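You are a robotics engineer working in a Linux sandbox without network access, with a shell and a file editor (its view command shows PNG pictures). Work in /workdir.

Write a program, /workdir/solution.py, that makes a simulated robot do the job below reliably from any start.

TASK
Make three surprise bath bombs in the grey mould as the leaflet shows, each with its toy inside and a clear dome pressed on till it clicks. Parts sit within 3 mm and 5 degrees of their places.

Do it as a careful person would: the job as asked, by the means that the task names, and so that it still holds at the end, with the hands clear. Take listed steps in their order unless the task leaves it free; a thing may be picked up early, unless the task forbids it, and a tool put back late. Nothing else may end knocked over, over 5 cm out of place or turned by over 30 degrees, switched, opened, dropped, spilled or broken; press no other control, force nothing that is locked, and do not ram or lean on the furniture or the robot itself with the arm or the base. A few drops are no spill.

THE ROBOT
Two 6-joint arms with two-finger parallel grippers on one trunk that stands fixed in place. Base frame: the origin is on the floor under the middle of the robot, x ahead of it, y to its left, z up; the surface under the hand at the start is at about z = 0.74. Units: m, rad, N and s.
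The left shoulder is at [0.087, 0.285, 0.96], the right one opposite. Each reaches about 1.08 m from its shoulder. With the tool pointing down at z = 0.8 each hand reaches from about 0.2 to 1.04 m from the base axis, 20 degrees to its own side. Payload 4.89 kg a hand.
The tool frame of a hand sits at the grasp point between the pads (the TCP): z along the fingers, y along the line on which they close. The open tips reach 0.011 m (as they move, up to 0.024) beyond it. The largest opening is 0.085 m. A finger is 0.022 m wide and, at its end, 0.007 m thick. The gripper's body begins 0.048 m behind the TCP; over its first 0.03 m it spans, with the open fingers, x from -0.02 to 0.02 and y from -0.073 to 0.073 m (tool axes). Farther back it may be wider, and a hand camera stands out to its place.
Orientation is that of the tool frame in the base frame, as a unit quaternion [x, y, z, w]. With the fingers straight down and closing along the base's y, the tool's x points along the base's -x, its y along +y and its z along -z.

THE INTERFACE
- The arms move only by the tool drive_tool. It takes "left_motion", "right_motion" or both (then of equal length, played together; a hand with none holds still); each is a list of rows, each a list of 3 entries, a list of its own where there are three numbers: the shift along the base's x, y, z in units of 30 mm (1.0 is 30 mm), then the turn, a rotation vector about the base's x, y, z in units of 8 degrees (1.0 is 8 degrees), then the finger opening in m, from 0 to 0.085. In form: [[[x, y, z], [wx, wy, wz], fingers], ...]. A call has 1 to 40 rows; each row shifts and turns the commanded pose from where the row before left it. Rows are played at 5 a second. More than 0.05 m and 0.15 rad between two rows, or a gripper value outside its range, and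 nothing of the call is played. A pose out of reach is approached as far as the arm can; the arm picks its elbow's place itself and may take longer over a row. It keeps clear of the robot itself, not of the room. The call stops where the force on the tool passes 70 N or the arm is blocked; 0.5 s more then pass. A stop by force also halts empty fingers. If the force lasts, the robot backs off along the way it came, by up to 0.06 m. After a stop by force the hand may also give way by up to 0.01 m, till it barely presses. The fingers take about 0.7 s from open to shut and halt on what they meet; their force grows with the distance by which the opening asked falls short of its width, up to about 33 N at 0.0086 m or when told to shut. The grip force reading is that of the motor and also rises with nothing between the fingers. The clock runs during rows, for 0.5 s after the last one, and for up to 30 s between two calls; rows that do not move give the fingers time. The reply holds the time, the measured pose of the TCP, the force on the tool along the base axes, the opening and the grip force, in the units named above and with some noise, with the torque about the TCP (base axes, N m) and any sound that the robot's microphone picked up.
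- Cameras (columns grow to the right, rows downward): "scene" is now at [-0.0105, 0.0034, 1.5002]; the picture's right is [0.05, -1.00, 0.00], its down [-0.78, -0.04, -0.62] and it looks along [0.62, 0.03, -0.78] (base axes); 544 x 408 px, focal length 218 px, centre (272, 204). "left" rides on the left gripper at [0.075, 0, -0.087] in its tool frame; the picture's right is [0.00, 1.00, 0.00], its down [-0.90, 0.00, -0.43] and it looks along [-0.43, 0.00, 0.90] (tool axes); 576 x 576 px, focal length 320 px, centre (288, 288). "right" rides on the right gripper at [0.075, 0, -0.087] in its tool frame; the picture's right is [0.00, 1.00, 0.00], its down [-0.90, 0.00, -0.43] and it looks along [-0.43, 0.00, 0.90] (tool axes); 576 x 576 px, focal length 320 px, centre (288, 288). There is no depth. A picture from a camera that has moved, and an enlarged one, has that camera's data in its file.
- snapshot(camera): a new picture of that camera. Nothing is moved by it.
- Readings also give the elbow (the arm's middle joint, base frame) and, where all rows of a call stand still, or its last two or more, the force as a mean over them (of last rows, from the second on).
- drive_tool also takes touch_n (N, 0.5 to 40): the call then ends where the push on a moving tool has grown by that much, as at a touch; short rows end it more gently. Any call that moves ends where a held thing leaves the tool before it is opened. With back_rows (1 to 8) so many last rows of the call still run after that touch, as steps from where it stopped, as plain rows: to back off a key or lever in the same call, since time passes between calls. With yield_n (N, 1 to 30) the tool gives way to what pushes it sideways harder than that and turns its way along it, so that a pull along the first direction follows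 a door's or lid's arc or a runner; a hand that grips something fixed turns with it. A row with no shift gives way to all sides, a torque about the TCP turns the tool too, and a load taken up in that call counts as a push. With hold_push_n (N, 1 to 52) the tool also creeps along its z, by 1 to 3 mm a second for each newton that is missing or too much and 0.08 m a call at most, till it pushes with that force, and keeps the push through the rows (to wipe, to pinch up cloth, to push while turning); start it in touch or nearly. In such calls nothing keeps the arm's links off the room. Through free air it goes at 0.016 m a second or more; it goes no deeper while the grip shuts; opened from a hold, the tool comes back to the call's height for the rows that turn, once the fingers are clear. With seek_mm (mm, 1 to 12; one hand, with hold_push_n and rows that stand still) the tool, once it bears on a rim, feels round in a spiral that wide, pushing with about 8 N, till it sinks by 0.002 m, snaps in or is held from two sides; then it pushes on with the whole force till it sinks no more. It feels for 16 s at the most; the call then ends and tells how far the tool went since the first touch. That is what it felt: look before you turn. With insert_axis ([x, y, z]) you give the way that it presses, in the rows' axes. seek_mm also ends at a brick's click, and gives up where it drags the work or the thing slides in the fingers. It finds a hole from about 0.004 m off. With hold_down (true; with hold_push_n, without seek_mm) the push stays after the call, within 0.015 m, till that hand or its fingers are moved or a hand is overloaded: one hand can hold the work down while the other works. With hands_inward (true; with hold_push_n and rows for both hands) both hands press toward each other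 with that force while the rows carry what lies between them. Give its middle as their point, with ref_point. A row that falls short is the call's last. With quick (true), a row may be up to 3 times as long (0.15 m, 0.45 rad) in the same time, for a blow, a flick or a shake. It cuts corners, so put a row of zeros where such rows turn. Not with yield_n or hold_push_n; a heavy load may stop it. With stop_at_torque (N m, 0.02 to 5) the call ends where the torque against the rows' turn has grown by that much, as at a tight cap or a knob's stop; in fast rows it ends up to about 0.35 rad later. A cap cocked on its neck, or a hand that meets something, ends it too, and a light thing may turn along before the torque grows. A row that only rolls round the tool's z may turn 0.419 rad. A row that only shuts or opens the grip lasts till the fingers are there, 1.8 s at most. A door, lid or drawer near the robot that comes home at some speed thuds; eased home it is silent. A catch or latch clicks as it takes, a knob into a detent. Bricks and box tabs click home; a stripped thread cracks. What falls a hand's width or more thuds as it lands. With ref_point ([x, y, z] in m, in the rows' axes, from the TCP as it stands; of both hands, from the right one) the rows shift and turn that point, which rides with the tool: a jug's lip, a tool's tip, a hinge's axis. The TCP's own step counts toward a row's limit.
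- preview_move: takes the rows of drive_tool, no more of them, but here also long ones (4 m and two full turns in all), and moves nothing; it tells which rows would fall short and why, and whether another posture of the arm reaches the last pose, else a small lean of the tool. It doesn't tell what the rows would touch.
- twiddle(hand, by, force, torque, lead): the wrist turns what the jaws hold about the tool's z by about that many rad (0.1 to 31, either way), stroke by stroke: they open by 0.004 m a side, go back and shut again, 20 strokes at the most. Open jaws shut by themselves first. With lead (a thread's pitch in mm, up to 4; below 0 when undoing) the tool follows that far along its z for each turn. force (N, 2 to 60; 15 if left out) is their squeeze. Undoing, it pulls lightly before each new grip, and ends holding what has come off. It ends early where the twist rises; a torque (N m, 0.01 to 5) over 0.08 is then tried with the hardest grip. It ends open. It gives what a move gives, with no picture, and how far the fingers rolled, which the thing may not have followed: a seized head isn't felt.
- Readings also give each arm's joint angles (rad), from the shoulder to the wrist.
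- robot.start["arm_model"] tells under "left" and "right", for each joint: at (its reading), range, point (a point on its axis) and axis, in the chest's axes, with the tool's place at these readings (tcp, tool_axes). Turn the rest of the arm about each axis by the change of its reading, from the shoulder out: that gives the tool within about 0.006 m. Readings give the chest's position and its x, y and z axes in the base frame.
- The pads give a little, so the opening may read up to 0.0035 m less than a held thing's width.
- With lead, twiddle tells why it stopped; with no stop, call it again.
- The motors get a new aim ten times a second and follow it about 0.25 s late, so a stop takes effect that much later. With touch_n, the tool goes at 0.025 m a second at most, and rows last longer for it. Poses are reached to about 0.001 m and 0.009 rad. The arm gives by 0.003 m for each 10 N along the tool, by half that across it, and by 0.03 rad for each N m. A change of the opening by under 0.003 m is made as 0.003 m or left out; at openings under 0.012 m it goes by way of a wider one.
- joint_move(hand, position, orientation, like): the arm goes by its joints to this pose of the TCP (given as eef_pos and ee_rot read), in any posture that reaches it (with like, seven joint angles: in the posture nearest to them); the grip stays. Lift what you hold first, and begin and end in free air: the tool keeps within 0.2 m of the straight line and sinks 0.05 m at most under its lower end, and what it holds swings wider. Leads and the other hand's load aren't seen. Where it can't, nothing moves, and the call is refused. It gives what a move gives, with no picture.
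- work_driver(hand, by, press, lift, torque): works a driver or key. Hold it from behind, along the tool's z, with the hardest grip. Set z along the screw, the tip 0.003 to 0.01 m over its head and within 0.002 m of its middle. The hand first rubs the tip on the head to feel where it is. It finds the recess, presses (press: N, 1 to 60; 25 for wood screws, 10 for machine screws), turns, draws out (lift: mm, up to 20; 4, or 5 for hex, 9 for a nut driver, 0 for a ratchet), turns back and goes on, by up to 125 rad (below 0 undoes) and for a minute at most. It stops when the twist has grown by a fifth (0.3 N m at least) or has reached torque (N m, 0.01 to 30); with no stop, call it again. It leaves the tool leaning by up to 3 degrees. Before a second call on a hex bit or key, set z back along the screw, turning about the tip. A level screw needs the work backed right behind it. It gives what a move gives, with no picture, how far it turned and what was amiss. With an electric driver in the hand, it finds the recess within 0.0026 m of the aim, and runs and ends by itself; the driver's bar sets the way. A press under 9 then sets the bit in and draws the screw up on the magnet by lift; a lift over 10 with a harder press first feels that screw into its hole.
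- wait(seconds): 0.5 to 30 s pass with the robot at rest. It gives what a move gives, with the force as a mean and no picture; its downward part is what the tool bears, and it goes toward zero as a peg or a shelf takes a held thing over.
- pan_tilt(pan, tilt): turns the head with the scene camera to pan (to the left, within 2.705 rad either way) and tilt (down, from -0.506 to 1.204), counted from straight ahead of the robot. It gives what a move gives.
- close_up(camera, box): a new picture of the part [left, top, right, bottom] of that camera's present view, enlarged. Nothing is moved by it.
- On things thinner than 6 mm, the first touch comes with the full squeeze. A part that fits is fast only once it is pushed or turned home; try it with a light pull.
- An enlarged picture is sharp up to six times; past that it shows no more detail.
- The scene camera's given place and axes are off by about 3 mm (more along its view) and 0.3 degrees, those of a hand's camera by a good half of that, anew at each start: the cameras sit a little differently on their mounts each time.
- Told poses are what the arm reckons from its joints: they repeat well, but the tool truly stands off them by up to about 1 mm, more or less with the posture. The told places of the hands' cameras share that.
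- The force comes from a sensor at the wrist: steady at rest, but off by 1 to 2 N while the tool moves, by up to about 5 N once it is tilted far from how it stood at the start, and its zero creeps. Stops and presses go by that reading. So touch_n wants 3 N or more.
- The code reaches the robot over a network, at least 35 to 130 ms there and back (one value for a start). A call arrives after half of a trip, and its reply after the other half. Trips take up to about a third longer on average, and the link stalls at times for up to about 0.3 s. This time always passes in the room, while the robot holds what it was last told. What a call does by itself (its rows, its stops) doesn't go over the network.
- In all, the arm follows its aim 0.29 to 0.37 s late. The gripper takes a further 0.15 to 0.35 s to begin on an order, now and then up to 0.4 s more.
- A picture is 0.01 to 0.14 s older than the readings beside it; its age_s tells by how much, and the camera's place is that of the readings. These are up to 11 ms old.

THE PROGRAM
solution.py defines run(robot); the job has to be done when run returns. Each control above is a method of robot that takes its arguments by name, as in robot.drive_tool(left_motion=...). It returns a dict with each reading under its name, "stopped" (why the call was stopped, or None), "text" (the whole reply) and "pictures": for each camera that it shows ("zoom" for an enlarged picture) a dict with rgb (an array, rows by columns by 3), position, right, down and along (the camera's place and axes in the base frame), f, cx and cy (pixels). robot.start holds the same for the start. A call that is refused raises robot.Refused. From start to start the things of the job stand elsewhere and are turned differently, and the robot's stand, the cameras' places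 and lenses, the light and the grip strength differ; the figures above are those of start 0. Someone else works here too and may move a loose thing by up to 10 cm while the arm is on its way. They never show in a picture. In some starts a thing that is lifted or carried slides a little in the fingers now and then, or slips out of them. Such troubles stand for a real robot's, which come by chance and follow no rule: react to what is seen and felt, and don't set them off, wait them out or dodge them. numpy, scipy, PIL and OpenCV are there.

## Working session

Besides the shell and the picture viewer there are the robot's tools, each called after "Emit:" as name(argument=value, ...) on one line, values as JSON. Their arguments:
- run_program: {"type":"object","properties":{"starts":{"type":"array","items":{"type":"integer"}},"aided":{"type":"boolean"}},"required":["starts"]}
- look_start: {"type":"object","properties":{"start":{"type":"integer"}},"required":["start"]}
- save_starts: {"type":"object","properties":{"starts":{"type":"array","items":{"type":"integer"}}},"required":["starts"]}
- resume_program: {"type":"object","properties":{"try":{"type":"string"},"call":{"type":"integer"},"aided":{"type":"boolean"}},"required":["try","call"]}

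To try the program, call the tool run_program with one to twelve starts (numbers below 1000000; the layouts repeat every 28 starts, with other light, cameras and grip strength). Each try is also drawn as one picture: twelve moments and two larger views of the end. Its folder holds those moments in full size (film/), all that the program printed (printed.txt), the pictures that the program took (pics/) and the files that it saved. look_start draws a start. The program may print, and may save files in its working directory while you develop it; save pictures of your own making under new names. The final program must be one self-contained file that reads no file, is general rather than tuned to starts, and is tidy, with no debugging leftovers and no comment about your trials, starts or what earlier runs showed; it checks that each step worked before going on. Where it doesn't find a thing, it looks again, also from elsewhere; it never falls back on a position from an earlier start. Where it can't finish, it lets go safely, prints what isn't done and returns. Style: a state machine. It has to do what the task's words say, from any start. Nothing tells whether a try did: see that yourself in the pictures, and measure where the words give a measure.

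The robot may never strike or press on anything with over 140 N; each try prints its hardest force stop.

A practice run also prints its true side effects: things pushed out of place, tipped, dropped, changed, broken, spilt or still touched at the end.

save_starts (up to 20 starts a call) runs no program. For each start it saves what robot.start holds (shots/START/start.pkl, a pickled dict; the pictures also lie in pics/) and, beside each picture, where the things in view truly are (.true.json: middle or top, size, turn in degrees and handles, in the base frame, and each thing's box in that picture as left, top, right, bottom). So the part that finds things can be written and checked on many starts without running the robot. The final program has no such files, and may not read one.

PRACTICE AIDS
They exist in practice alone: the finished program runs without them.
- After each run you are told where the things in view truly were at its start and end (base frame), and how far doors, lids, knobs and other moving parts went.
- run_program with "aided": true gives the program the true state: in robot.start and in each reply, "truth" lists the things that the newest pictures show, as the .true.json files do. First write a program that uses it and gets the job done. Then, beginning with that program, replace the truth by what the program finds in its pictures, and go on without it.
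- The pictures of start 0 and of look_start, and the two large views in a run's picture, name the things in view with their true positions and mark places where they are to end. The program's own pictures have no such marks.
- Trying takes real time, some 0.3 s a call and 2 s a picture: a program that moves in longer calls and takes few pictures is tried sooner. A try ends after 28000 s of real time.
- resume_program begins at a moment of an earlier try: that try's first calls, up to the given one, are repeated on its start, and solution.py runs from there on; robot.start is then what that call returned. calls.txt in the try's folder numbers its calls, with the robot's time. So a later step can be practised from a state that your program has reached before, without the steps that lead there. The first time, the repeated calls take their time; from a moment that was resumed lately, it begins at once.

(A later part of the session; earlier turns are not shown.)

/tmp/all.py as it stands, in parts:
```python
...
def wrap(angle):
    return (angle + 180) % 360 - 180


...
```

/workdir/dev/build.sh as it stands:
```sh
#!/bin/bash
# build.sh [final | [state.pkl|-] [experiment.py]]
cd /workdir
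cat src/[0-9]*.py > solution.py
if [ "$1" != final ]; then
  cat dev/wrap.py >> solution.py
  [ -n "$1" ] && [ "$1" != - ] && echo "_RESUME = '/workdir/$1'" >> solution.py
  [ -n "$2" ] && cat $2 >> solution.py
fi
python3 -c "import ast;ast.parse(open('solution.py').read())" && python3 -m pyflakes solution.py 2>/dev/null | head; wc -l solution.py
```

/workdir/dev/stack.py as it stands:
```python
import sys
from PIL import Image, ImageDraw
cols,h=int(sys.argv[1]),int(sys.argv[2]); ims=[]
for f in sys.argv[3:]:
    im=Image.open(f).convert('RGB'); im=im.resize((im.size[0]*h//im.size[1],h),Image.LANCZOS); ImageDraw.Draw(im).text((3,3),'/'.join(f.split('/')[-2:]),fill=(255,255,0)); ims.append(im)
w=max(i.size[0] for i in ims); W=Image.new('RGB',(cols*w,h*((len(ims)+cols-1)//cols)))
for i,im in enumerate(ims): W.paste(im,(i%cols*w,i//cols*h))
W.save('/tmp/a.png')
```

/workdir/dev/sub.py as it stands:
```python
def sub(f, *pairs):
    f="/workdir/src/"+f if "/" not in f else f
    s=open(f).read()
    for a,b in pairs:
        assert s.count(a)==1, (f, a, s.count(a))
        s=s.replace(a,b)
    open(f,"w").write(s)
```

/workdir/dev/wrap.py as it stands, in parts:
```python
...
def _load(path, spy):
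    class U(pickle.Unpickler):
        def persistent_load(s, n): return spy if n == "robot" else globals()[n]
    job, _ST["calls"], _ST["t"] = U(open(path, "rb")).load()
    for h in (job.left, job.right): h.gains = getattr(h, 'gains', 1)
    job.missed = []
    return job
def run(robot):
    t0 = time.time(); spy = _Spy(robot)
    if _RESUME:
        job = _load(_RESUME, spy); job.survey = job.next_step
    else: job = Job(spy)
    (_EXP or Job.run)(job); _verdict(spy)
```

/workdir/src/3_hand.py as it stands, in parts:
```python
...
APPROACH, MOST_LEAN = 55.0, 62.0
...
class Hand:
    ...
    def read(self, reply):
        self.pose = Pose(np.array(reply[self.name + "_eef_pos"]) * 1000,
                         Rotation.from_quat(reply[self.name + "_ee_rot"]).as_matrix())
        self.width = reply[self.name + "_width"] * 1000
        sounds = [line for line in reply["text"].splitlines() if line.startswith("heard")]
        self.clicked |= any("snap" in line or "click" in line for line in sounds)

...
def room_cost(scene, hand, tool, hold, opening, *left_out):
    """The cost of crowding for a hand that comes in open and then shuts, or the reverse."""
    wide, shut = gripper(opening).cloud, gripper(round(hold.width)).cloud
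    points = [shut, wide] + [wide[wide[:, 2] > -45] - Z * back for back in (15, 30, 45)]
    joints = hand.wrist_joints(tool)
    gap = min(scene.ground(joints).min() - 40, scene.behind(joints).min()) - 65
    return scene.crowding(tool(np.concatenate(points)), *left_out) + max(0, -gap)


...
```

```bash
cd /workdir; for f in runs/0*/log.txt; do awk -v f=$(dirname $f | cut -d/ -f2) '/slipped out/{print f, "|", substr(prev,1,48), "|", $0; want=1} want && /fit f/ && /(Round|Toy)/{print "      ->", substr($0,22,110); want=0} {prev=$0}' $f; done | cut -c1-170
```

```text
014_start7 |  111 #61    drive [682.2  -8.5 889.5] F [0.3, 0. |  111 #61 PRINT blue lower shell: it slipped out
      -> Round [625.  319.9 747.5] t0.0 y0.0 s0.00 err [33.  87.9  0.3] true t0 y167.0
028_start37 |  206 #107    drive [583.1 102.9 847.9] F [-0.8,  |  206 #107 PRINT green lower shell: it slipped out
      ->  Round [586.4 143.5 748.7] t0.3 y1.1 s0.92 err [0.3 0.4 1.4] true t0 y125.0
028_start38 |  371 #191    drive [ 570.8 -264.5  845.9] F [-0. |  371 #191 PRINT frog: it slipped out
      ->  Toy [ 565.9 -304.2  746.3] t0.1 y159.7 s0.96 err [ 0.9 -0.2 -1.2] true t0 y160.0
028_start38 |  542 #283    drive [664.6 320.  796.2] F [-0.9,  |  542 #283 PRINT purple upper shell: it slipped out
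      ->  Round [664.5 314.8 747.9] t0.7 y1.4 s1.00 err [ 0.3 -0.3  0.9] true t0 y-80.0
028_start40 |  312 #159    drive [ 551.  -487.5  844.2] F [1.3 |  312 #159 PRINT fish: it slipped out
      ->  Toy [ 543.4 -433.5  761.2] t179.6 y-118.1 s0.94 err [-0.6 -0.5  0.7] true t180 y-14.0
028_start40 |  614 #316    drive [715.  269.4 795.8] F [-1.0,  |  614 #316 PRINT purple upper shell: it slipped out
      ->  Round [714.7 268.4 749. ] t0.3 y0.6 s1.00 err [-0.4 -0.6  2. ] true t0 y-90.0
028_start40 |  647 #334    drive [727.8  44.1 836.9] F [-0.5,  |  647 #334 PRINT purple upper shell: it slipped out
      ->  Round [707.3  40.8 770.2] t142.7 y12.5 s0.96 err [ 0.1 -0.4  1.7] true t143 y171.0
031_start56 |  425 #212    drive [ 670.4 -205.9  846. ] F [0.5 |  425 #212 PRINT fish: it slipped out
      ->  Toy [ 676.3 -239.4  746.5] t0.4 y-14.2 s0.97 err [ 1.3 -0.3 -1. ] true t0 y-14.0
031_start56 |  553 #279    drive [679.6 300.9 796.7] F [-0.1,  |  553 #279 PRINT white upper shell: it slipped out
      ->  Round [680.1 300.7 748.9] t1.0 y1.8 s1.00 err [-0.1  0.6  1.9] true t0 y-169.0
031_start67 |   83 #40    drive [720.   71.2 847.3] F [-1.0, - |   83 #40 PRINT pink lower shell: it slipped out
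      -> Round [719.4  71.  749.1] t0.2 y-1.3 s0.93 err [-1.6 -0.   1.9] true t0 y92.0
033_start63 |  137 #66    drive [666.3 -51.6 797. ] F [-0.1, - |  137 #66 PRINT blue lower shell: it slipped out
      -> Round [667.1 -52.9 747.1] t0.3 y-3.2 s0.92 err [ 0.   0.1 -0.2] true t0 y-98.0
033_start69 |  179 #87    drive [559.6 155.5 848.1] F [0.0, 0. |  179 #87 PRINT green lower shell: it slipped out
      -> Round [542.6 183.4 747.6] t0.3 y1.3 s0.93 err [-0.4  1.3  0.3] true t0 y-130.0
033_start84 |  125 #62    drive [570.3 338.8 848.5] F [0.0, 0. |  125 #62 PRINT blue lower shell: it slipped out
      -> Round [576.  331.6 747.9] t0.2 y1.3 s0.93 err [-1.1 -0.4  0.6] true t0 y-5.0
033_start84 |  511 #227    drive [ 654.5 -332.4  845.4] F [0.1 |  511 #227 PRINT frog: it slipped out
      ->  Toy [ 648.8 -369.5  747.5] t0.4 y-96.6 s0.98 err [-0.2  0.5  0. ] true t0 y-96.0
033_start86 |  563 #293    drive [479.   43.3 835.2] F [0.0, - |  563 #293 PRINT purple upper shell: it slipped out
      ->  Round [461.9  71.8 740. ] t0.3 y0.2 s1.00 err [-1.1 -0.2  0. ] true t0 y-7.0
037_start144 |  271 #133    drive [ 719.6 -165.   845.5] F [0.4 |  271 #133 PRINT duck: it slipped out
      ->  Toy [ 726.  -172.6  747.8] t0.5 y-141.8 s0.99 err [0.9 0.3 0.3] true t0 y-142.0
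037_start144 |  481 #240    drive [757.7 238.5 838.2] F [-0.2,  |  481 #240 PRINT white upper shell: it slipped out
      ->  Round [762.7 270.1 747.7] t1.1 y-0.4 s1.00 err [-0.5  0.2  0.7] true t0 y36.0
037_start68 |  348 #174    drive [ 686.6 -400.5  825.3] F [-0. |  348 #174 PRINT fish: it slipped out
      ->  Toy [ 687.  -410.4  745. ] t0.2 y178.2 s0.98 err [ 0.   0.6 -2.5] true t0 y178.0
037_start84 |  605 #293    drive [689.2 298.8 837.1] F [0.7, 0 |  605 #293 PRINT purple upper shell: it slipped out
      ->  Round [536.6 478.2 764.1] t179.7 y-179.7 s0.82 err [-0.4  0.2  0.1] true t180 y-155.0
```

```bash
cd /workdir; cp -r src /tmp/src_041; python3 - <<'E'
import sys; sys.path.insert(0,'dev')
from sub import sub
sub('3_hand.py',("points = [shut, wide] + [wide[wide[:, 2] > -45] - Z * back for back in (15, 30, 45)]",
 "points = [shut, wide, wide - Z * APPROACH] + [wide[wide[:, 2] > -45] - Z * back for back in (15, 30, 45)]"))
s=open('dev/wrap.py').read()
s=s.replace("    job.missed = []\n    return job\ndef run(robot):","    job.missed = []\n    return job\ndef run(robot):")
s=s.replace("job = _load(_RESUME, spy); job.survey = job.next_step","job = _load(_RESUME, spy); job.survey = job.next_step\n        if 'left_eef_pos' in spy.start: job.left.read(spy.start); job.right.read(spy.start)")
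open('dev/wrap.py','w').write(s)
E
dev/build.sh
```

```text
1787 solution.py
```

Emit:
run_program(starts=[89,90,91,92,93,94,95,96,97,112,113,119], aided=true)

```text
start 89: the program ran to its end; ended at 735 s after 365 calls; force stops 0; side effects: none; picture: runs/042_start89/film.png
truly, at the start (base frame, m): three cup mould middle [0.664, 0.051, 0.749], turned -123.0 degrees; lower shell middle [0.584, 0.248, 0.761], turned -96.0 degrees; tiny toy duck middle [0.557, -0.192, 0.758], turned 164.0 degrees; upper shell middle [0.732, 0.35, 0.759], turned 61.0 degrees; lower shell middle [0.603, 0.417, 0.761], turned -88.0 degrees; tiny toy fish middle [0.619, -0.264, 0.758], turned 4.0 degrees; upper shell middle [0.699, 0.25, 0.759], turned -88.0 degrees; lower shell middle [0.587, 0.346, 0.761], turned -146.0 degrees; tiny toy frog middle [0.65, -0.356, 0.758], turned -75.0 degrees; upper shell middle [0.693, 0.42, 0.759], turned -88.0 degrees; mould dome middle [0.638, -0.17, 0.773], turned -45.0 degrees; mould dome middle [0.694, -0.263, 0.773], turned -87.0 degrees; mould dome middle [0.735, -0.342, 0.773], turned 62.0 degrees; shell board middle [0.651, 0.334, 0.744], turned -88.0 degrees; toy and dome board middle [0.654, -0.265, 0.744], turned -87.0 degrees; kitchen scale tare button middle [0.817, 0.44, 0.759], slid to -0.0 (shut 0.0, open 0.002)
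truly, at the end (base frame, m): three cup mould middle [0.664, 0.051, 0.749], turned -123.0 degrees; lower shell middle [0.712, 0.115, 0.761], turned -115.0 degrees; upper shell middle [0.712, 0.115, 0.783], turned 42.0 degrees; lower shell middle [0.669, 0.049, 0.761], turned -151.0 degrees; upper shell middle [0.669, 0.049, 0.783], turned -104.0 degrees; lower shell middle [0.626, -0.019, 0.761], turned 167.0 degrees; upper shell middle [0.626, -0.019, 0.783], turned -136.0 degrees; mould dome middle [0.713, 0.115, 0.777], turned -34.0 degrees; mould dome middle [0.625, -0.019, 0.777], turned -61.0 degrees; mould dome middle [0.669, 0.048, 0.777], turned 87.0 degrees; shell board middle [0.651, 0.334, 0.744], turned -88.0 degrees; toy and dome board middle [0.654, -0.265, 0.744], turned -87.0 degrees
truly, parts that move: kitchen scale tare button slides from 0 (shut) to 2 (open) mm: -0 at the start, -0 to -0 on the way, -0 at the end
735 All three bath bombs are made.
735 VERDICT duck 1.0mm +0+0 | fish 1.2mm +0+0 | frog 0.6mm -2+1

start 90: the program ran to its end; ended at 892 s after 448 calls; force stops 0; side effects: none; picture: runs/042_start90/film.png
truly, at the start (base frame, m): three cup mould middle [0.64, 0.09, 0.749], turned -90.0 degrees; lower shell middle [0.531, 0.304, 0.761], turned 117.0 degrees; tiny toy duck middle [0.645, -0.054, 0.752], turned 90.0 degrees; upper shell middle [0.665, 0.385, 0.759], turned -90.0 degrees; lower shell middle [0.511, 0.487, 0.758], turned 70.0 degrees; tiny toy fish middle [0.561, -0.097, 0.758], turned 4.0 degrees; upper shell middle [0.676, 0.256, 0.759], turned -173.0 degrees; lower shell middle [0.525, 0.217, 0.754], turned 143.0 degrees; tiny toy frog middle [0.738, -0.28, 0.749], turned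 102.0 degrees; upper shell middle [0.612, 0.451, 0.759], turned -106.0 degrees; mould dome middle [0.67, -0.152, 0.773], turned 55.0 degrees; mould dome middle [0.542, -0.157, 0.773], turned 179.0 degrees; mould dome middle [0.65, -0.299, 0.773], turned -89.0 degrees; toy and dome board middle [0.609, -0.212, 0.744], turned -89.0 degrees; shell board middle [0.62, 0.385, 0.744], turned -90.0 degrees; leaflet middle [0.832, 0.09, 0.873], turned -90.0 degrees
truly, at the end (base frame, m): three cup mould middle [0.64, 0.09, 0.749], turned -90.0 degrees; lower shell middle [0.646, 0.17, 0.761], turned 104.0 degrees; upper shell middle [0.646, 0.17, 0.783], turned -120.0 degrees; lower shell middle [0.646, 0.09, 0.761], turned 48.0 degrees; upper shell middle [0.646, 0.09, 0.783], turned 173.0 degrees; lower shell middle [0.646, 0.01, 0.761], turned 115.0 degrees; upper shell middle [0.646, 0.01, 0.783], turned -149.0 degrees; mould dome middle [0.646, 0.01, 0.777], turned 78.0 degrees; mould dome middle [0.646, 0.17, 0.777], turned -165.0 degrees; mould dome middle [0.646, 0.09, 0.777], turned -60.0 degrees; shell board middle [0.62, 0.385, 0.744], turned -90.0 degrees; toy and dome board middle [0.609, -0.212, 0.744], turned -89.0 degrees
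truly, parts that move: kitchen scale tare button slides from 0 (shut) to 2 (open) mm: -0 at the start, -0 to -0 on the way, -0 at the end
393 frog: the grip missed
892 All three bath bombs are made.
892 VERDICT duck 0.0mm +0+0 | fish 1.0mm +2+1 | frog 0.0mm +0+0

start 91: the program ran to its end; ended at 752 s after 372 calls; force stops 0; side effects: none; picture: runs/042_start91/film.png
truly, at the start (base frame, m): three cup mould middle [0.673, -0.053, 0.749], turned 82.0 degrees; lower shell middle [0.576, 0.15, 0.761], turned -103.0 degrees; tiny toy duck middle [0.587, -0.361, 0.758], turned 134.0 degrees; upper shell middle [0.683, 0.22, 0.759], turned -19.0 degrees; lower shell middle [0.625, 0.32, 0.761], turned -90.0 degrees; tiny toy fish middle [0.603, -0.308, 0.758], turned 10.0 degrees; upper shell middle [0.715, 0.15, 0.759], turned -90.0 degrees; lower shell middle [0.592, 0.232, 0.761], turned 167.0 degrees; tiny toy frog middle [0.561, -0.284, 0.758], turned 114.0 degrees; upper shell middle [0.727, 0.306, 0.759], turned -144.0 degrees; mould dome middle [0.676, -0.243, 0.773], turned -39.0 degrees; mould dome middle [0.672, -0.341, 0.773], turned -51.0 degrees; mould dome middle [0.707, -0.444, 0.773], turned -171.0 degrees; toy and dome board middle [0.656, -0.354, 0.744], turned -92.0 degrees; shell board middle [0.67, 0.235, 0.744], turned -90.0 degrees; kitchen scale tare button middle [0.817, 0.34, 0.759], slid to -0.0 (shut 0.0, open 0.002)
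truly, at the end (base frame, m): three cup mould middle [0.67, -0.051, 0.749], turned 82.0 degrees; lower shell middle [0.654, -0.13, 0.761], turned -125.0 degrees; upper shell middle [0.654, -0.13, 0.783], turned -42.0 degrees; lower shell middle [0.665, -0.051, 0.761], turned -112.0 degrees; upper shell middle [0.666, -0.05, 0.783], turned -109.0 degrees; lower shell middle [0.677, 0.03, 0.761], turned 142.0 degrees; upper shell middle [0.677, 0.03, 0.783], turned -121.0 degrees; mould dome middle [0.664, -0.05, 0.777], turned -19.0 degrees; mould dome middle [0.676, 0.029, 0.777], turned -30.0 degrees; mould dome middle [0.653, -0.129, 0.777], turned -144.0 degrees; toy and dome board middle [0.656, -0.354, 0.744], turned -92.0 degrees
truly, parts that move: kitchen scale tare button slides from 0 (shut) to 2 (open) mm: -0 at the start, -0 to -0 on the way, -0 at the end
421 yellow upper shell: it has been moved
494 purple upper shell: it slipped out
752 All three bath bombs are made.
752 VERDICT duck 1.0mm -1+2 | fish 0.2mm +0+2 | frog 0.8mm -3-2

start 92: the program ran to its end; ended at 764 s after 393 calls; force stops 0; side effects: none; picture: runs/042_start92/film.png
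truly, at the start (base frame, m): three cup mould middle [0.527, 0.053, 0.749], turned -98.0 degrees; lower shell middle [0.51, 0.266, 0.761], turned -94.0 degrees; tiny toy duck middle [0.457, -0.343, 0.75], turned 69.0 degrees; upper shell middle [0.585, 0.349, 0.759], turned -30.0 degrees; lower shell middle [0.503, 0.433, 0.761], turned -180.0 degrees; tiny toy fish middle [0.479, -0.234, 0.758], turned 138.0 degrees; upper shell middle [0.6, 0.259, 0.759], turned -94.0 degrees; lower shell middle [0.516, 0.351, 0.761], turned -94.0 degrees; tiny toy frog middle [0.455, -0.121, 0.75], turned -99.0 degrees; upper shell middle [0.583, 0.431, 0.759], turned 111.0 degrees; mould dome middle [0.525, -0.142, 0.773], turned -11.0 degrees; mould dome middle [0.61, -0.255, 0.773], turned -90.0 degrees; mould dome middle [0.594, -0.337, 0.773], turned -177.0 degrees; shell board middle [0.561, 0.347, 0.744], turned -94.0 degrees; kitchen scale tare button middle [0.717, 0.44, 0.759], slid to -0.0 (shut 0.0, open 0.002); toy and dome board middle [0.57, -0.255, 0.744], turned -90.0 degrees
truly, at the end (base frame, m): three cup mould middle [0.527, 0.053, 0.749], turned -98.0 degrees; lower shell middle [0.544, 0.131, 0.761], turned -116.0 degrees; upper shell middle [0.545, 0.13, 0.783], turned -54.0 degrees; lower shell middle [0.532, 0.053, 0.761], turned 126.0 degrees; upper shell middle [0.533, 0.053, 0.783], turned -120.0 degrees; lower shell middle [0.521, -0.027, 0.761], turned -134.0 degrees; upper shell middle [0.521, -0.027, 0.783], turned 58.0 degrees; mould dome middle [0.545, 0.131, 0.777], turned 11.0 degrees; mould dome middle [0.521, -0.027, 0.777], turned -89.0 degrees; mould dome middle [0.533, 0.052, 0.777], turned -159.0 degrees; shell board middle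 [0.561, 0.347, 0.744], turned -94.0 degrees; toy and dome board middle [0.57, -0.255, 0.744], turned -90.0 degrees; measuring jug middle [0.765, -0.375, 0.812], turned -90.0 degrees
truly, parts that move: kitchen scale tare button slides from 0 (shut) to 2 (open) mm: -0 at the start, -0 to -0 on the way, -0 at the end
680 dome for the green cup: the grip missed
764 All three bath bombs are made.
764 VERDICT duck 0.4mm +0+0 | fish 0.8mm -1+0 | frog 0.8mm -1+0

start 93: the program ran to its end; ended at 674 s after 345 calls; force stops 0; side effects: none; picture: runs/042_start93/film.png
truly, at the start (base frame, m): three cup mould middle [0.566, -0.113, 0.749], turned 105.0 degrees; lower shell middle [0.54, 0.079, 0.761], turned 5.0 degrees; tiny toy duck middle [0.507, -0.273, 0.75], turned -2.0 degrees; upper shell middle [0.648, 0.177, 0.759], turned -90.0 degrees; lower shell middle [0.598, 0.259, 0.761], turned 11.0 degrees; tiny toy fish middle [0.539, -0.504, 0.758], turned 130.0 degrees; upper shell middle [0.724, 0.191, 0.759], turned 1.0 degrees; lower shell middle [0.571, 0.166, 0.761], turned 138.0 degrees; tiny toy frog middle [0.69, -0.251, 0.75], turned -44.0 degrees; upper shell middle [0.689, 0.057, 0.759], turned 90.0 degrees; mould dome middle [0.66, -0.317, 0.773], turned -90.0 degrees; mould dome middle [0.66, -0.405, 0.773], turned -90.0 degrees; mould dome middle [0.547, -0.377, 0.773], turned 133.0 degrees; kitchen scale tare button middle [0.767, 0.29, 0.759], slid to -0.0 (shut 0.0, open 0.002); shell board middle [0.62, 0.185, 0.744], turned -90.0 degrees; leaflet middle [0.832, -0.11, 0.873], turned -90.0 degrees
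truly, at the end (base frame, m): three cup mould middle [0.566, -0.112, 0.749], turned 105.0 degrees; lower shell middle [0.581, -0.19, 0.761], turned -11.0 degrees; upper shell middle [0.581, -0.19, 0.783], turned -120.0 degrees; lower shell middle [0.559, -0.113, 0.761], turned -18.0 degrees; upper shell middle [0.56, -0.113, 0.783], turned -29.0 degrees; lower shell middle [0.54, -0.036, 0.761], turned 126.0 degrees; upper shell middle [0.539, -0.036, 0.783], turned 76.0 degrees; mould dome middle [0.539, -0.036, 0.777], turned -47.0 degrees; mould dome middle [0.56, -0.113, 0.777], turned -39.0 degrees; mould dome middle [0.58, -0.191, 0.777], turned 131.0 degrees; toy and dome board middle [0.62, -0.405, 0.744], turned -90.0 degrees
truly, parts that move: kitchen scale tare button slides from 0 (shut) to 2 (open) mm: -0 at the start, -0 to -0 on the way, -0 at the end
674 All three bath bombs are made.
674 VERDICT duck 2.0mm +0+0 | fish 1.0mm +0+0 | frog 0.6mm -1+0

start 94: the program ran to its end; ended at 718 s after 373 calls; force stops 0; side effects: none; picture: runs/042_start94/film.png
truly, at the start (base frame, m): three cup mould middle [0.625, -0.081, 0.749], turned 90.0 degrees; lower shell middle [0.575, 0.15, 0.761], turned -90.0 degrees; tiny toy duck middle [0.599, -0.377, 0.758], turned 139.0 degrees; upper shell middle [0.663, 0.172, 0.759], turned 176.0 degrees; lower shell middle [0.521, 0.334, 0.761], turned -48.0 degrees; tiny toy fish middle [0.562, -0.334, 0.758], turned 73.0 degrees; upper shell middle [0.664, 0.091, 0.757], turned -126.0 degrees; lower shell middle [0.563, 0.219, 0.761], turned 163.0 degrees; tiny toy frog middle [0.552, -0.398, 0.758], turned -166.0 degrees; upper shell middle [0.665, 0.32, 0.759], turned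 -90.0 degrees; mould dome middle [0.66, -0.267, 0.773], turned -90.0 degrees; mould dome middle [0.66, -0.355, 0.773], turned -90.0 degrees; mould dome middle [0.668, -0.456, 0.773], turned -58.0 degrees; toy and dome board middle [0.62, -0.355, 0.744], turned -90.0 degrees; shell board middle [0.62, 0.235, 0.744], turned -90.0 degrees; measuring jug middle [0.815, -0.475, 0.812], turned -90.0 degrees
truly, at the end (base frame, m): three cup mould middle [0.624, -0.082, 0.749], turned 90.0 degrees; lower shell middle [0.619, -0.162, 0.761], turned -76.0 degrees; upper shell middle [0.619, -0.162, 0.783], turned 163.0 degrees; lower shell middle [0.618, -0.082, 0.761], turned -79.0 degrees; upper shell middle [0.618, -0.082, 0.783], turned -99.0 degrees; lower shell middle [0.619, -0.002, 0.761], turned 136.0 degrees; upper shell middle [0.619, -0.002, 0.783], turned -120.0 degrees; mould dome middle [0.618, -0.082, 0.777], turned -62.0 degrees; mould dome middle [0.619, -0.002, 0.777], turned -49.0 degrees; mould dome middle [0.618, -0.162, 0.777], turned -14.0 degrees; toy and dome board middle [0.62, -0.355, 0.744], turned -90.0 degrees; shell board middle [0.62, 0.235, 0.744], turned -90.0 degrees
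truly, parts that move: kitchen scale tare button slides from 0 (shut) to 2 (open) mm: -0 at the start, -0 to -0 on the way, -0 at the end
718 All three bath bombs are made.
718 VERDICT duck 1.0mm +0+0 | fish 1.0mm -3+0 | frog 0.0mm +0+0

start 95: the program ran to its end; ended at 811 s after 395 calls; force stops 0; side effects: none; picture: runs/042_start95/film.png
truly, at the start (base frame, m): three cup mould middle [0.714, -0.009, 0.749], turned -91.0 degrees; lower shell middle [0.593, 0.196, 0.761], turned 79.0 degrees; tiny toy duck middle [0.589, -0.405, 0.758], turned -57.0 degrees; upper shell middle [0.741, 0.276, 0.759], turned -30.0 degrees; lower shell middle [0.625, 0.37, 0.761], turned -90.0 degrees; tiny toy fish middle [0.781, -0.262, 0.75], turned -69.0 degrees; upper shell middle [0.694, 0.182, 0.759], turned 8.0 degrees; lower shell middle [0.574, 0.278, 0.761], turned -69.0 degrees; tiny toy frog middle [0.586, -0.14, 0.75], turned -175.0 degrees; upper shell middle [0.715, 0.37, 0.759], turned -90.0 degrees; mould dome middle [0.656, -0.187, 0.773], turned -6.0 degrees; mould dome middle [0.71, -0.305, 0.773], turned -90.0 degrees; mould dome middle [0.606, -0.328, 0.773], turned -177.0 degrees; shell board middle [0.67, 0.285, 0.744], turned -90.0 degrees; kitchen scale tare button middle [0.817, 0.39, 0.759], slid to -0.0 (shut 0.0, open 0.002); kitchen scale middle [0.903, 0.445, 0.749], turned -90.0 degrees
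truly, at the end (base frame, m): three cup mould middle [0.712, -0.009, 0.749], turned -90.0 degrees; lower shell middle [0.719, 0.071, 0.761], turned 80.0 degrees; upper shell middle [0.719, 0.071, 0.783], turned -52.0 degrees; lower shell middle [0.718, -0.009, 0.761], turned -121.0 degrees; upper shell middle [0.718, -0.009, 0.783], turned 7.0 degrees; lower shell middle [0.718, -0.09, 0.761], turned -99.0 degrees; upper shell middle [0.719, -0.091, 0.783], turned -121.0 degrees; mould dome middle [0.718, 0.071, 0.777], turned 11.0 degrees; mould dome middle [0.718, -0.089, 0.777], turned -58.0 degrees; mould dome middle [0.718, -0.009, 0.777], turned -124.0 degrees; toy and dome board middle [0.67, -0.305, 0.744], turned -90.0 degrees; shell board middle [0.67, 0.285, 0.744], turned -90.0 degrees
truly, parts that move: kitchen scale tare button slides from 0 (shut) to 2 (open) mm: -0 at the start, -0 to -0 on the way, -0 at the end
292 fish: it slipped out
678 dome for the blue cup: it slipped out
810 All three bath bombs are made.
810 VERDICT duck 1.0mm +1+1 | fish 0.1mm +0-1 | frog 0.6mm +0+0

start 96: the program ran to its end; ended at 859 s after 415 calls; force stops 0; side effects: none; picture: runs/042_start96/film.png
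truly, at the start (base frame, m): three cup mould middle [0.704, -0.102, 0.749], turned -84.0 degrees; lower shell middle [0.634, 0.081, 0.761], turned -156.0 degrees; tiny toy duck middle [0.768, -0.491, 0.758], turned -21.0 degrees; upper shell middle [0.715, 0.185, 0.759], turned -90.0 degrees; lower shell middle [0.577, 0.283, 0.761], turned -162.0 degrees; tiny toy fish middle [0.546, -0.512, 0.748], turned 95.0 degrees; upper shell middle [0.734, 0.123, 0.759], turned -3.0 degrees; lower shell middle [0.603, 0.187, 0.761], turned -84.0 degrees; tiny toy frog middle [0.696, -0.34, 0.758], turned 109.0 degrees; upper shell middle [0.715, 0.27, 0.759], turned -90.0 degrees; mould dome middle [0.585, -0.249, 0.769], turned 140.0 degrees; mould dome middle [0.601, -0.384, 0.773], turned 99.0 degrees; mould dome middle [0.648, -0.503, 0.773], turned 98.0 degrees; toy and dome board middle [0.67, -0.405, 0.744], turned -90.0 degrees; shell board middle [0.67, 0.185, 0.744], turned -90.0 degrees; leaflet middle [0.882, -0.11, 0.873], turned -90.0 degrees
truly, at the end (base frame, m): three cup mould middle [0.704, -0.102, 0.749], turned -84.0 degrees; lower shell middle [0.701, -0.022, 0.761], turned -160.0 degrees; upper shell middle [0.701, -0.022, 0.783], turned -84.0 degrees; lower shell middle [0.71, -0.101, 0.761], turned 172.0 degrees; upper shell middle [0.711, -0.101, 0.783], turned -13.0 degrees; lower shell middle [0.718, -0.181, 0.761], turned -108.0 degrees; upper shell middle [0.718, -0.182, 0.783], turned -129.0 degrees; mould dome middle [0.702, -0.022, 0.777], turned 166.0 degrees; mould dome middle [0.71, -0.101, 0.777], turned 151.0 degrees; mould dome middle [0.719, -0.181, 0.777], turned 163.0 degrees; toy and dome board middle [0.67, -0.405, 0.744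], turned -90.0 degrees
truly, parts that move: kitchen scale tare button slides from 0 (shut) to 2 (open) mm: -0 at the start, -0 to -0 on the way, -0 at the end
859 All three bath bombs are made.
859 VERDICT duck 0.6mm +0+0 | fish 0.4mm +1+0 | frog 1.2mm +1+0

start 97: the program ran to its end; ended at 798 s after 402 calls; force stops 0; side effects: none; picture: runs/042_start97/film.png
truly, at the start (base frame, m): three cup mould middle [0.603, -0.016, 0.749], turned -93.0 degrees; lower shell middle [0.493, 0.203, 0.761], turned -71.0 degrees; tiny toy duck middle [0.46, -0.287, 0.758], turned 119.0 degrees; upper shell middle [0.478, 0.126, 0.752], turned -78.0 degrees; lower shell middle [0.535, 0.357, 0.761], turned -179.0 degrees; tiny toy fish middle [0.686, -0.295, 0.75], turned -62.0 degrees; upper shell middle [0.614, 0.15, 0.759], turned 91.0 degrees; lower shell middle [0.525, 0.285, 0.761], turned -90.0 degrees; tiny toy frog middle [0.455, -0.163, 0.75], turned 141.0 degrees; upper shell middle [0.633, 0.231, 0.759], turned -52.0 degrees; mould dome middle [0.572, -0.211, 0.773], turned 84.0 degrees; mould dome middle [0.517, -0.311, 0.773], turned -175.0 degrees; mould dome middle [0.603, -0.327, 0.773], turned 4.0 degrees; shell board middle [0.57, 0.285, 0.744], turned -90.0 degrees; kitchen scale tare button middle [0.717, 0.39, 0.759], slid to -0.0 (shut 0.0, open 0.002); leaflet middle [0.782, -0.01, 0.873], turned -90.0 degrees
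truly, at the end (base frame, m): three cup mould middle [0.603, -0.016, 0.749], turned -92.0 degrees; lower shell middle [0.613, 0.064, 0.761], turned -74.0 degrees; upper shell middle [0.613, 0.064, 0.783], turned -20.0 degrees; lower shell middle [0.609, -0.016, 0.761], turned 119.0 degrees; upper shell middle [0.609, -0.016, 0.783], turned 131.0 degrees; lower shell middle [0.606, -0.096, 0.761], turned -122.0 degrees; upper shell middle [0.607, -0.096, 0.783], turned -83.0 degrees; mould dome middle [0.606, -0.096, 0.777], turned 97.0 degrees; mould dome middle [0.609, -0.016, 0.777], turned 29.0 degrees; toy and dome board middle [0.558, -0.336, 0.744], turned -88.0 degrees; shell board middle [0.57, 0.285, 0.744], turned -90.0 degrees; measuring jug middle [0.765, -0.425, 0.812], turned -90.0 degrees
truly, parts that move: kitchen scale tare button slides from 0 (shut) to 2 (open) mm: -0 at the start, -0 to -0 on the way, -0 at the end
798 All three bath bombs are made.
798 VERDICT duck 0.5mm +1-1 | fish 1.7mm +0-1 | frog 1.2mm +1-1

start 112: the program ran to its end; ended at 861 s after 422 calls; force stops 0; side effects: none; picture: runs/042_start112/film.png
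truly, at the start (base frame, m): three cup mould middle [0.651, -0.006, 0.749], turned -86.0 degrees; lower shell middle [0.542, 0.122, 0.754], turned -133.0 degrees; tiny toy duck middle [0.626, -0.146, 0.752], turned -80.0 degrees; upper shell middle [0.681, 0.301, 0.759], turned -163.0 degrees; lower shell middle [0.564, 0.36, 0.761], turned -87.0 degrees; tiny toy fish middle [0.717, -0.272, 0.758], turned -16.0 degrees; upper shell middle [0.645, 0.227, 0.759], turned 24.0 degrees; lower shell middle [0.567, 0.2, 0.761], turned 35.0 degrees; tiny toy frog middle [0.647, -0.382, 0.758], turned -95.0 degrees; upper shell middle [0.689, 0.373, 0.759], turned 169.0 degrees; mould dome middle [0.539, -0.143, 0.769], turned -153.0 degrees; mould dome middle [0.551, -0.294, 0.773], turned -121.0 degrees; mould dome middle [0.701, -0.407, 0.773], turned -7.0 degrees; kitchen scale tare button middle [0.767, 0.39, 0.759], slid to -0.0 (shut 0.0, open 0.002); shell board middle [0.613, 0.277, 0.744], turned -87.0 degrees; kitchen scale middle [0.853, 0.445, 0.749], turned -90.0 degrees
truly, at the end (base frame, m): three cup mould middle [0.657, -0.004, 0.749], turned -85.0 degrees; lower shell middle [0.656, 0.077, 0.761], turned -142.0 degrees; upper shell middle [0.656, 0.077, 0.783], turned 140.0 degrees; lower shell middle [0.663, -0.004, 0.761], turned -127.0 degrees; upper shell middle [0.663, -0.004, 0.783], turned 1.0 degrees; lower shell middle [0.669, -0.083, 0.761], turned 22.0 degrees; upper shell middle [0.669, -0.082, 0.783], turned 127.0 degrees; mould dome middle [0.67, -0.083, 0.777], turned -144.0 degrees; toy and dome board middle [0.62, -0.305, 0.744], turned -90.0 degrees; shell board middle [0.613, 0.277, 0.744], turned -87.0 degrees
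truly, parts that move: kitchen scale tare button slides from 0 (shut) to 2 (open) mm: -0 at the start, -0 to -0 on the way, -0 at the end
64 pink lower shell: it has been moved
738 dome for the blue cup: the mould has been moved
861 All three bath bombs are made.
861 VERDICT duck 0.5mm +0+0 | fish 1.1mm -1+1 | frog 0.6mm -2+1

start 113: the program ran to its end; ended at 764 s after 378 calls; force stops 0; side effects: none; picture: runs/042_start113/film.png
truly, at the start (base frame, m): three cup mould middle [0.62, 0.031, 0.749], turned -89.0 degrees; lower shell middle [0.615, 0.338, 0.761], turned 45.0 degrees; tiny toy duck middle [0.472, -0.181, 0.758], turned -75.0 degrees; upper shell middle [0.498, 0.17, 0.752], turned -124.0 degrees; lower shell middle [0.483, 0.428, 0.761], turned -14.0 degrees; tiny toy fish middle [0.635, -0.13, 0.758], turned 127.0 degrees; upper shell middle [0.599, 0.226, 0.759], turned -75.0 degrees; lower shell middle [0.486, 0.306, 0.761], turned 150.0 degrees; tiny toy frog middle [0.475, -0.314, 0.758], turned 104.0 degrees; upper shell middle [0.636, 0.424, 0.759], turned -114.0 degrees; mould dome middle [0.46, -0.117, 0.769], turned 102.0 degrees; mould dome middle [0.635, -0.239, 0.773], turned 163.0 degrees; mould dome middle [0.61, -0.343, 0.773], turned -90.0 degrees; shell board middle [0.565, 0.338, 0.744], turned -90.0 degrees; kitchen scale tare button middle [0.717, 0.44, 0.759], slid to -0.0 (shut 0.0, open 0.002); toy and dome board middle [0.57, -0.255, 0.744], turned -90.0 degrees
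truly, at the end (base frame, m): three cup mould middle [0.617, 0.03, 0.749], turned -87.0 degrees; lower shell middle [0.619, 0.111, 0.761], turned 33.0 degrees; upper shell middle [0.619, 0.112, 0.783], turned -77.0 degrees; lower shell middle [0.624, 0.031, 0.761], turned -58.0 degrees; upper shell middle [0.624, 0.031, 0.783], turned -103.0 degrees; lower shell middle [0.628, -0.051, 0.761], turned 123.0 degrees; upper shell middle [0.627, -0.051, 0.783], turned -155.0 degrees; mould dome middle [0.627, -0.05, 0.777], turned 107.0 degrees; mould dome middle [0.623, 0.03, 0.777], turned -164.0 degrees; shell board middle [0.565, 0.338, 0.744], turned -90.0 degrees; toy and dome board middle [0.57, -0.255, 0.744], turned -90.0 degrees; measuring jug middle [0.765, -0.375, 0.812], turned -90.0 degrees
truly, parts that move: kitchen scale tare button slides from 0 (shut) to 2 (open) mm: -0 at the start, -0 to -0 on the way, -0 at the end
764 All three bath bombs are made.
764 VERDICT duck 0.4mm +0-2 | fish 1.0mm -2+1 | frog 1.4mm -1+0

start 119: the program ran to its end; ended at 1265 s after 600 calls; force stops 0; side effects: none; picture: runs/042_start119/film.png
truly, at the start (base frame, m): three cup mould middle [0.673, -0.053, 0.749], turned 82.0 degrees; lower shell middle [0.576, 0.15, 0.761], turned -103.0 degrees; tiny toy duck middle [0.587, -0.361, 0.758], turned 134.0 degrees; upper shell middle [0.683, 0.22, 0.759], turned -19.0 degrees; lower shell middle [0.625, 0.32, 0.761], turned -90.0 degrees; tiny toy fish middle [0.603, -0.308, 0.758], turned 10.0 degrees; upper shell middle [0.715, 0.15, 0.759], turned -90.0 degrees; lower shell middle [0.592, 0.232, 0.761], turned 167.0 degrees; tiny toy frog middle [0.561, -0.284, 0.758], turned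 114.0 degrees; upper shell middle [0.727, 0.306, 0.759], turned -144.0 degrees; mould dome middle [0.676, -0.243, 0.773], turned -39.0 degrees; mould dome middle [0.672, -0.341, 0.773], turned -51.0 degrees; mould dome middle [0.707, -0.444, 0.773], turned -171.0 degrees; shell board middle [0.67, 0.235, 0.744], turned -90.0 degrees; kitchen scale tare button middle [0.817, 0.34, 0.759], slid to -0.0 (shut 0.0, open 0.002); toy and dome board middle [0.656, -0.354, 0.744], turned -92.0 degrees
truly, at the end (base frame, m): three cup mould middle [0.673, -0.052, 0.749], turned 82.0 degrees; lower shell middle [0.656, -0.131, 0.761], turned -129.0 degrees; upper shell middle [0.656, -0.131, 0.783], turned -57.0 degrees; lower shell middle [0.667, -0.051, 0.761], turned -114.0 degrees; upper shell middle [0.667, -0.05, 0.783], turned -100.0 degrees; lower shell middle [0.679, 0.027, 0.761], turned 143.0 degrees; upper shell middle [0.678, 0.028, 0.783], turned -166.0 degrees; mould dome middle [0.589, 0.0, 0.765], turned -24.0 degrees; mould dome middle [0.655, -0.131, 0.777], turned -135.0 degrees; toy and dome board middle [0.656, -0.354, 0.744], turned -92.0 degrees
truly, parts that move: kitchen scale tare button slides from 0 (shut) to 2 (open) mm: -0 at the start, -0 to -0 on the way, -0 at the end
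641 dome for the blue cup: the yellow upper shell is not in its place
708 dome for the blue cup: the yellow upper shell is not in its place
773 dome for the blue cup: the yellow upper shell is not in its place
837 dome for the blue cup: the yellow upper shell is not in its place
900 dome for the blue cup: the yellow upper shell is not in its place
966 dome for the green cup: the purple upper shell is not in its place
1033 dome for the green cup: the purple upper shell is not in its place
1098 dome for the green cup: the purple upper shell is not in its place
1163 dome for the green cup: the purple upper shell is not in its place
1230 dome for the green cup: the purple upper shell is not in its place
1265 Not done: dome for the blue cup, dome for the green cup
1265 VERDICT duck 1.7mm +0-2 | fish 1.1mm +1+0 | BAD [('D', None)] | frog 1.2mm +0+0 | BAD [('D', None)]
```

```bash
cd /workdir; grep -n -B12 -A3 "not in its place" runs/042_start119/log.txt | cut -c1-170 | sed -n '1,16p'; grep -B6 "purple upper shell is not" runs/042_start119/log.txt | cut -c1-170 | head -7; echo; grep -B14 -A22 "mould has been moved" runs/042_start112/log.txt | cut -c1-190
```

```text
221- 611 #308    drive [ 654.9 -129.2  826.6] F [-0.1, 0.2, 1.0] w 0.0 stopped in row 22 (right hand): the force on the tool changed by as much as was asked; the commande
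222- 612 #309 LOCATE dome for the blue cup w 0.0
223- 621 #314    fit f097 Round [ 676.7 -242.2  747.7] t0.2 y2.3 s0.89 err [0.7 0.7 0.2] true t0 y-39.0
224- 621 #314 APPROACH dome for the blue cup w 85.2
225- 625 #318    fit f098 Round [ 676.7 -242.5  747.5] t0.0 y2.3 s0.88 err [ 0.7  0.5 -0. ] true t0 y-39.0
226- 625 #318 GRASP dome for the blue cup w 85.2
227- 625 #318    tool [ 676.7 -242.5  779.4] lean 0 roll -2 open 69 width 55 room 0.0 
228- 637 #323 AIM dome for the blue cup w 54.0
229- 641 #325    fit f099 Mould [672.7 -51.2 740. ] t0.0 y81.8 s0.93 err [-0.3  0.8 -0.3] true t0 y82.0
230- 641 #326    fit f100 Round [694.7 -38.2 812.6] t1.3 y21.1 s0.89 err [ 0.4  0.3 -0.9] true t0 y-20.0
231- 641 #326    fit f101 Round [694.3 -38.2 813.2] t0.9 y21.4 s0.89 err [ 0.1  0.5 -0.3] true t0 y-20.0
232- 641 #326    fit f102 Round [666.6 -49.4 771.4] t0.0 y51.8 s0.92 err [-0.4  0.6  0.4] true t0 y-100.0
233: 641 #326 PRINT dome for the blue cup: the yellow upper shell is not in its place
234- 641 #326 RECOVER dome for the blue cup w 54.0
235- 641 #326 PUT_DOWN dome for the blue cup w 54.0
236- 648 #329    drive [589.    0.4 777.9] F [0.2, 0.1, 0.0] w 54.0  
 948 #463    tool [ 672.3 -340.3  779.4] lean 0 roll -7 open 69 width 55 room 0.0 
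 960 #468 AIM dome for the green cup w 54.0
 966 #470    fit f134 Mould [672.7 -51.4 740. ] t0.0 y81.6 s0.96 err [-0.3  0.6 -0.3] true t0 y82.0
 966 #471    fit f135 Round [705.5  40.7 812.2] t0.4 y38.3 s0.93 err [ 0.5  1.5 -1.3] true t0 y-17.0
 966 #471    fit f136 Round [705.   40.5 812.9] t0.3 y36.6 s0.93 err [-0.   1.4 -0.6] true t0 y-17.0
 966 #471    fit f137 Round [677.9  28.6 771.5] t0.0 y51.2 s0.83 err [-0.1  0.6  0.5] true t0 y-166.0
 966 #471 PRINT dome for the green cup: the purple upper shell is not in its place

 680 #338    tool [ 696.8 -406.2  781.6] lean 15 roll -3 open 69 width 55 room 0.0 
 692 #343 AIM dome for the blue cup w 54.4
 699 #345    fit f095 Mould [651.   -4.8 740. ] t0.0 y-86.2 s0.95 err [-0.   1.2 -0.2] true t0 y-86.0
 699 #346    fit f096 Round [682.2  12.5 812.5] t1.1 y48.9 s0.99 err [0.8 1.3 0. ] true t0 y41.0
 699 #346    fit f097 Round [681.9  12.3 812.9] t0.9 y48.5 s1.00 err [0.5 1.1 0.4] true t0 y41.0
 699 #346    fit f098 Round [656.6  -4.9 771.5] t0.0 y-116.1 s0.88 err [0.6 1.1 0.5] true t0 y-1.0
 699 #346 SET_IN dome for the blue cup w 54.4
 699 #346    goal [652.5  -7.6 787.4] aside [-0.3 -0.5] lean 14.1 held [ 3.1  0.3 35. ] planned [ 3.8 -0.  34.3]
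 704 #348    drive [652.8  -7.6 795.5] F [-0.1, -0.1, 0.4] w 54.4  
 708 #349    drive [652.5  -7.5 792. ] F [0.0, -0.3, 1.0] w 56.0 stopped in row 13 (right hand): the force on the tool changed by as much as was asked; the commanded pose now  
 731 #353 CHECK dome for the blue cup w 67.2
 735 #356    fit f099 Mould [651.5  -4.2 740. ] t0.0 y-85.9 s0.43 err [-5.5 -0.2 -0.2] true t0 y-85.0
 735 #356 SEARCH_MOULD dome for the blue cup w 85.2
 738 #358    fit f100 Mould [658.  -4. 740.] t0.0 y-85.5 s0.98 err [ 1.  -0.  -0.2] true t0 y-85.0
 738 #358 PRINT dome for the blue cup: the mould has been moved
 738 #358 RECOVER dome for the blue cup w 85.2
 738 #358 LOCATE dome for the blue cup w 85.2
 747 #362    fit f101 Round [663.7  -3.5 754.6] t0.2 y0.6 s0.82 err [-0.3  0.5  2.1] true t0 y41.0
 747 #362 APPROACH dome for the blue cup w 85.2
 750 #366    fit f102 Round [664.   -2.8 752.9] t0.0 y0.6 s0.89 err [-0.   1.2  0.4] true t0 y41.0
 750 #366 GRASP dome for the blue cup w 85.2
 750 #366    tool [664.   -2.8 784.8] lean 0 roll 21 open 69 width 55 room 6.0 
 762 #371 AIM dome for the blue cup w 56.4
 765 #373    fit f103 Mould [657.5  -3.6 740. ] t0.0 y-85.5 s0.95 err [ 0.5  0.4 -0.2] true t0 y-85.0
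 765 #374    fit f104 Round [688.6  12.9 814.8] t0.9 y-9.9 s0.99 err [ 0.2 -0.1  1.3] true t1 y30.0
 765 #374    fit f105 Round [688.9  13.1 814.3] t1.0 y-10.4 s0.99 err [0.4 0.  0.8] true t1 y30.0
 765 #374    fit f106 Round [663.   -3.3 771.5] t0.0 y-115.4 s0.95 err [0.  0.7 0.5] true t0 y1.0
 765 #374 SET_IN dome for the blue cup w 56.4
 765 #374    goal [664.4  -2.6 783.8] aside [-0.4 -0.2] lean 0.8 held [ 0.7 -0.  31.1] planned [ 0.   0.  31.9]
 771 #376    drive [664.   -3.2 791.9] F [-0.2, 0.1, 0.3] w 56.4  
 775 #377    drive [664.6  -2.3 784.8] F [-1.4, -1.3, 7.0] w 56.4  
 780 #380 CHECK dome for the blue cup w 67.6
 784 #383    fit f107 Mould [657.5  -3.7 740. ] t0.0 y-85.5 s0.98 err [ 0.5  0.3 -0.2] true t0 y-85.0
 784 #384    fit f108 Round [663.7  -2.9 753.9] t0.4 y-115.5 s0.95 err [0.9 0.  1.4] true t0 y31.0
 784 #384    off [0.4 0.2 1.2] 0.0 0.4 cam [ 0.9 -0.4  1.1] [('lower', 761, 0), ('upper', 783, 0), ('mould', 778, 0)]
 784 #384 PRESS dome for the blue cup w 85.2
 795 #388    drive [664.1  -3.2 827.2] F [0.0, 0.2, 1.8] w 0.0 stopped in row 22 (right hand): the force on the tool changed by as much as was asked; the commanded pose now  ['heard: snap']
```

```bash
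cd /workdir; python3 dev/stack.py 3 400 runs/042_start119/f102_aim.jpg runs/042_start119/f137_aim.jpg runs/042_start119/f099_aim.jpg
```

```text
(no output)
```

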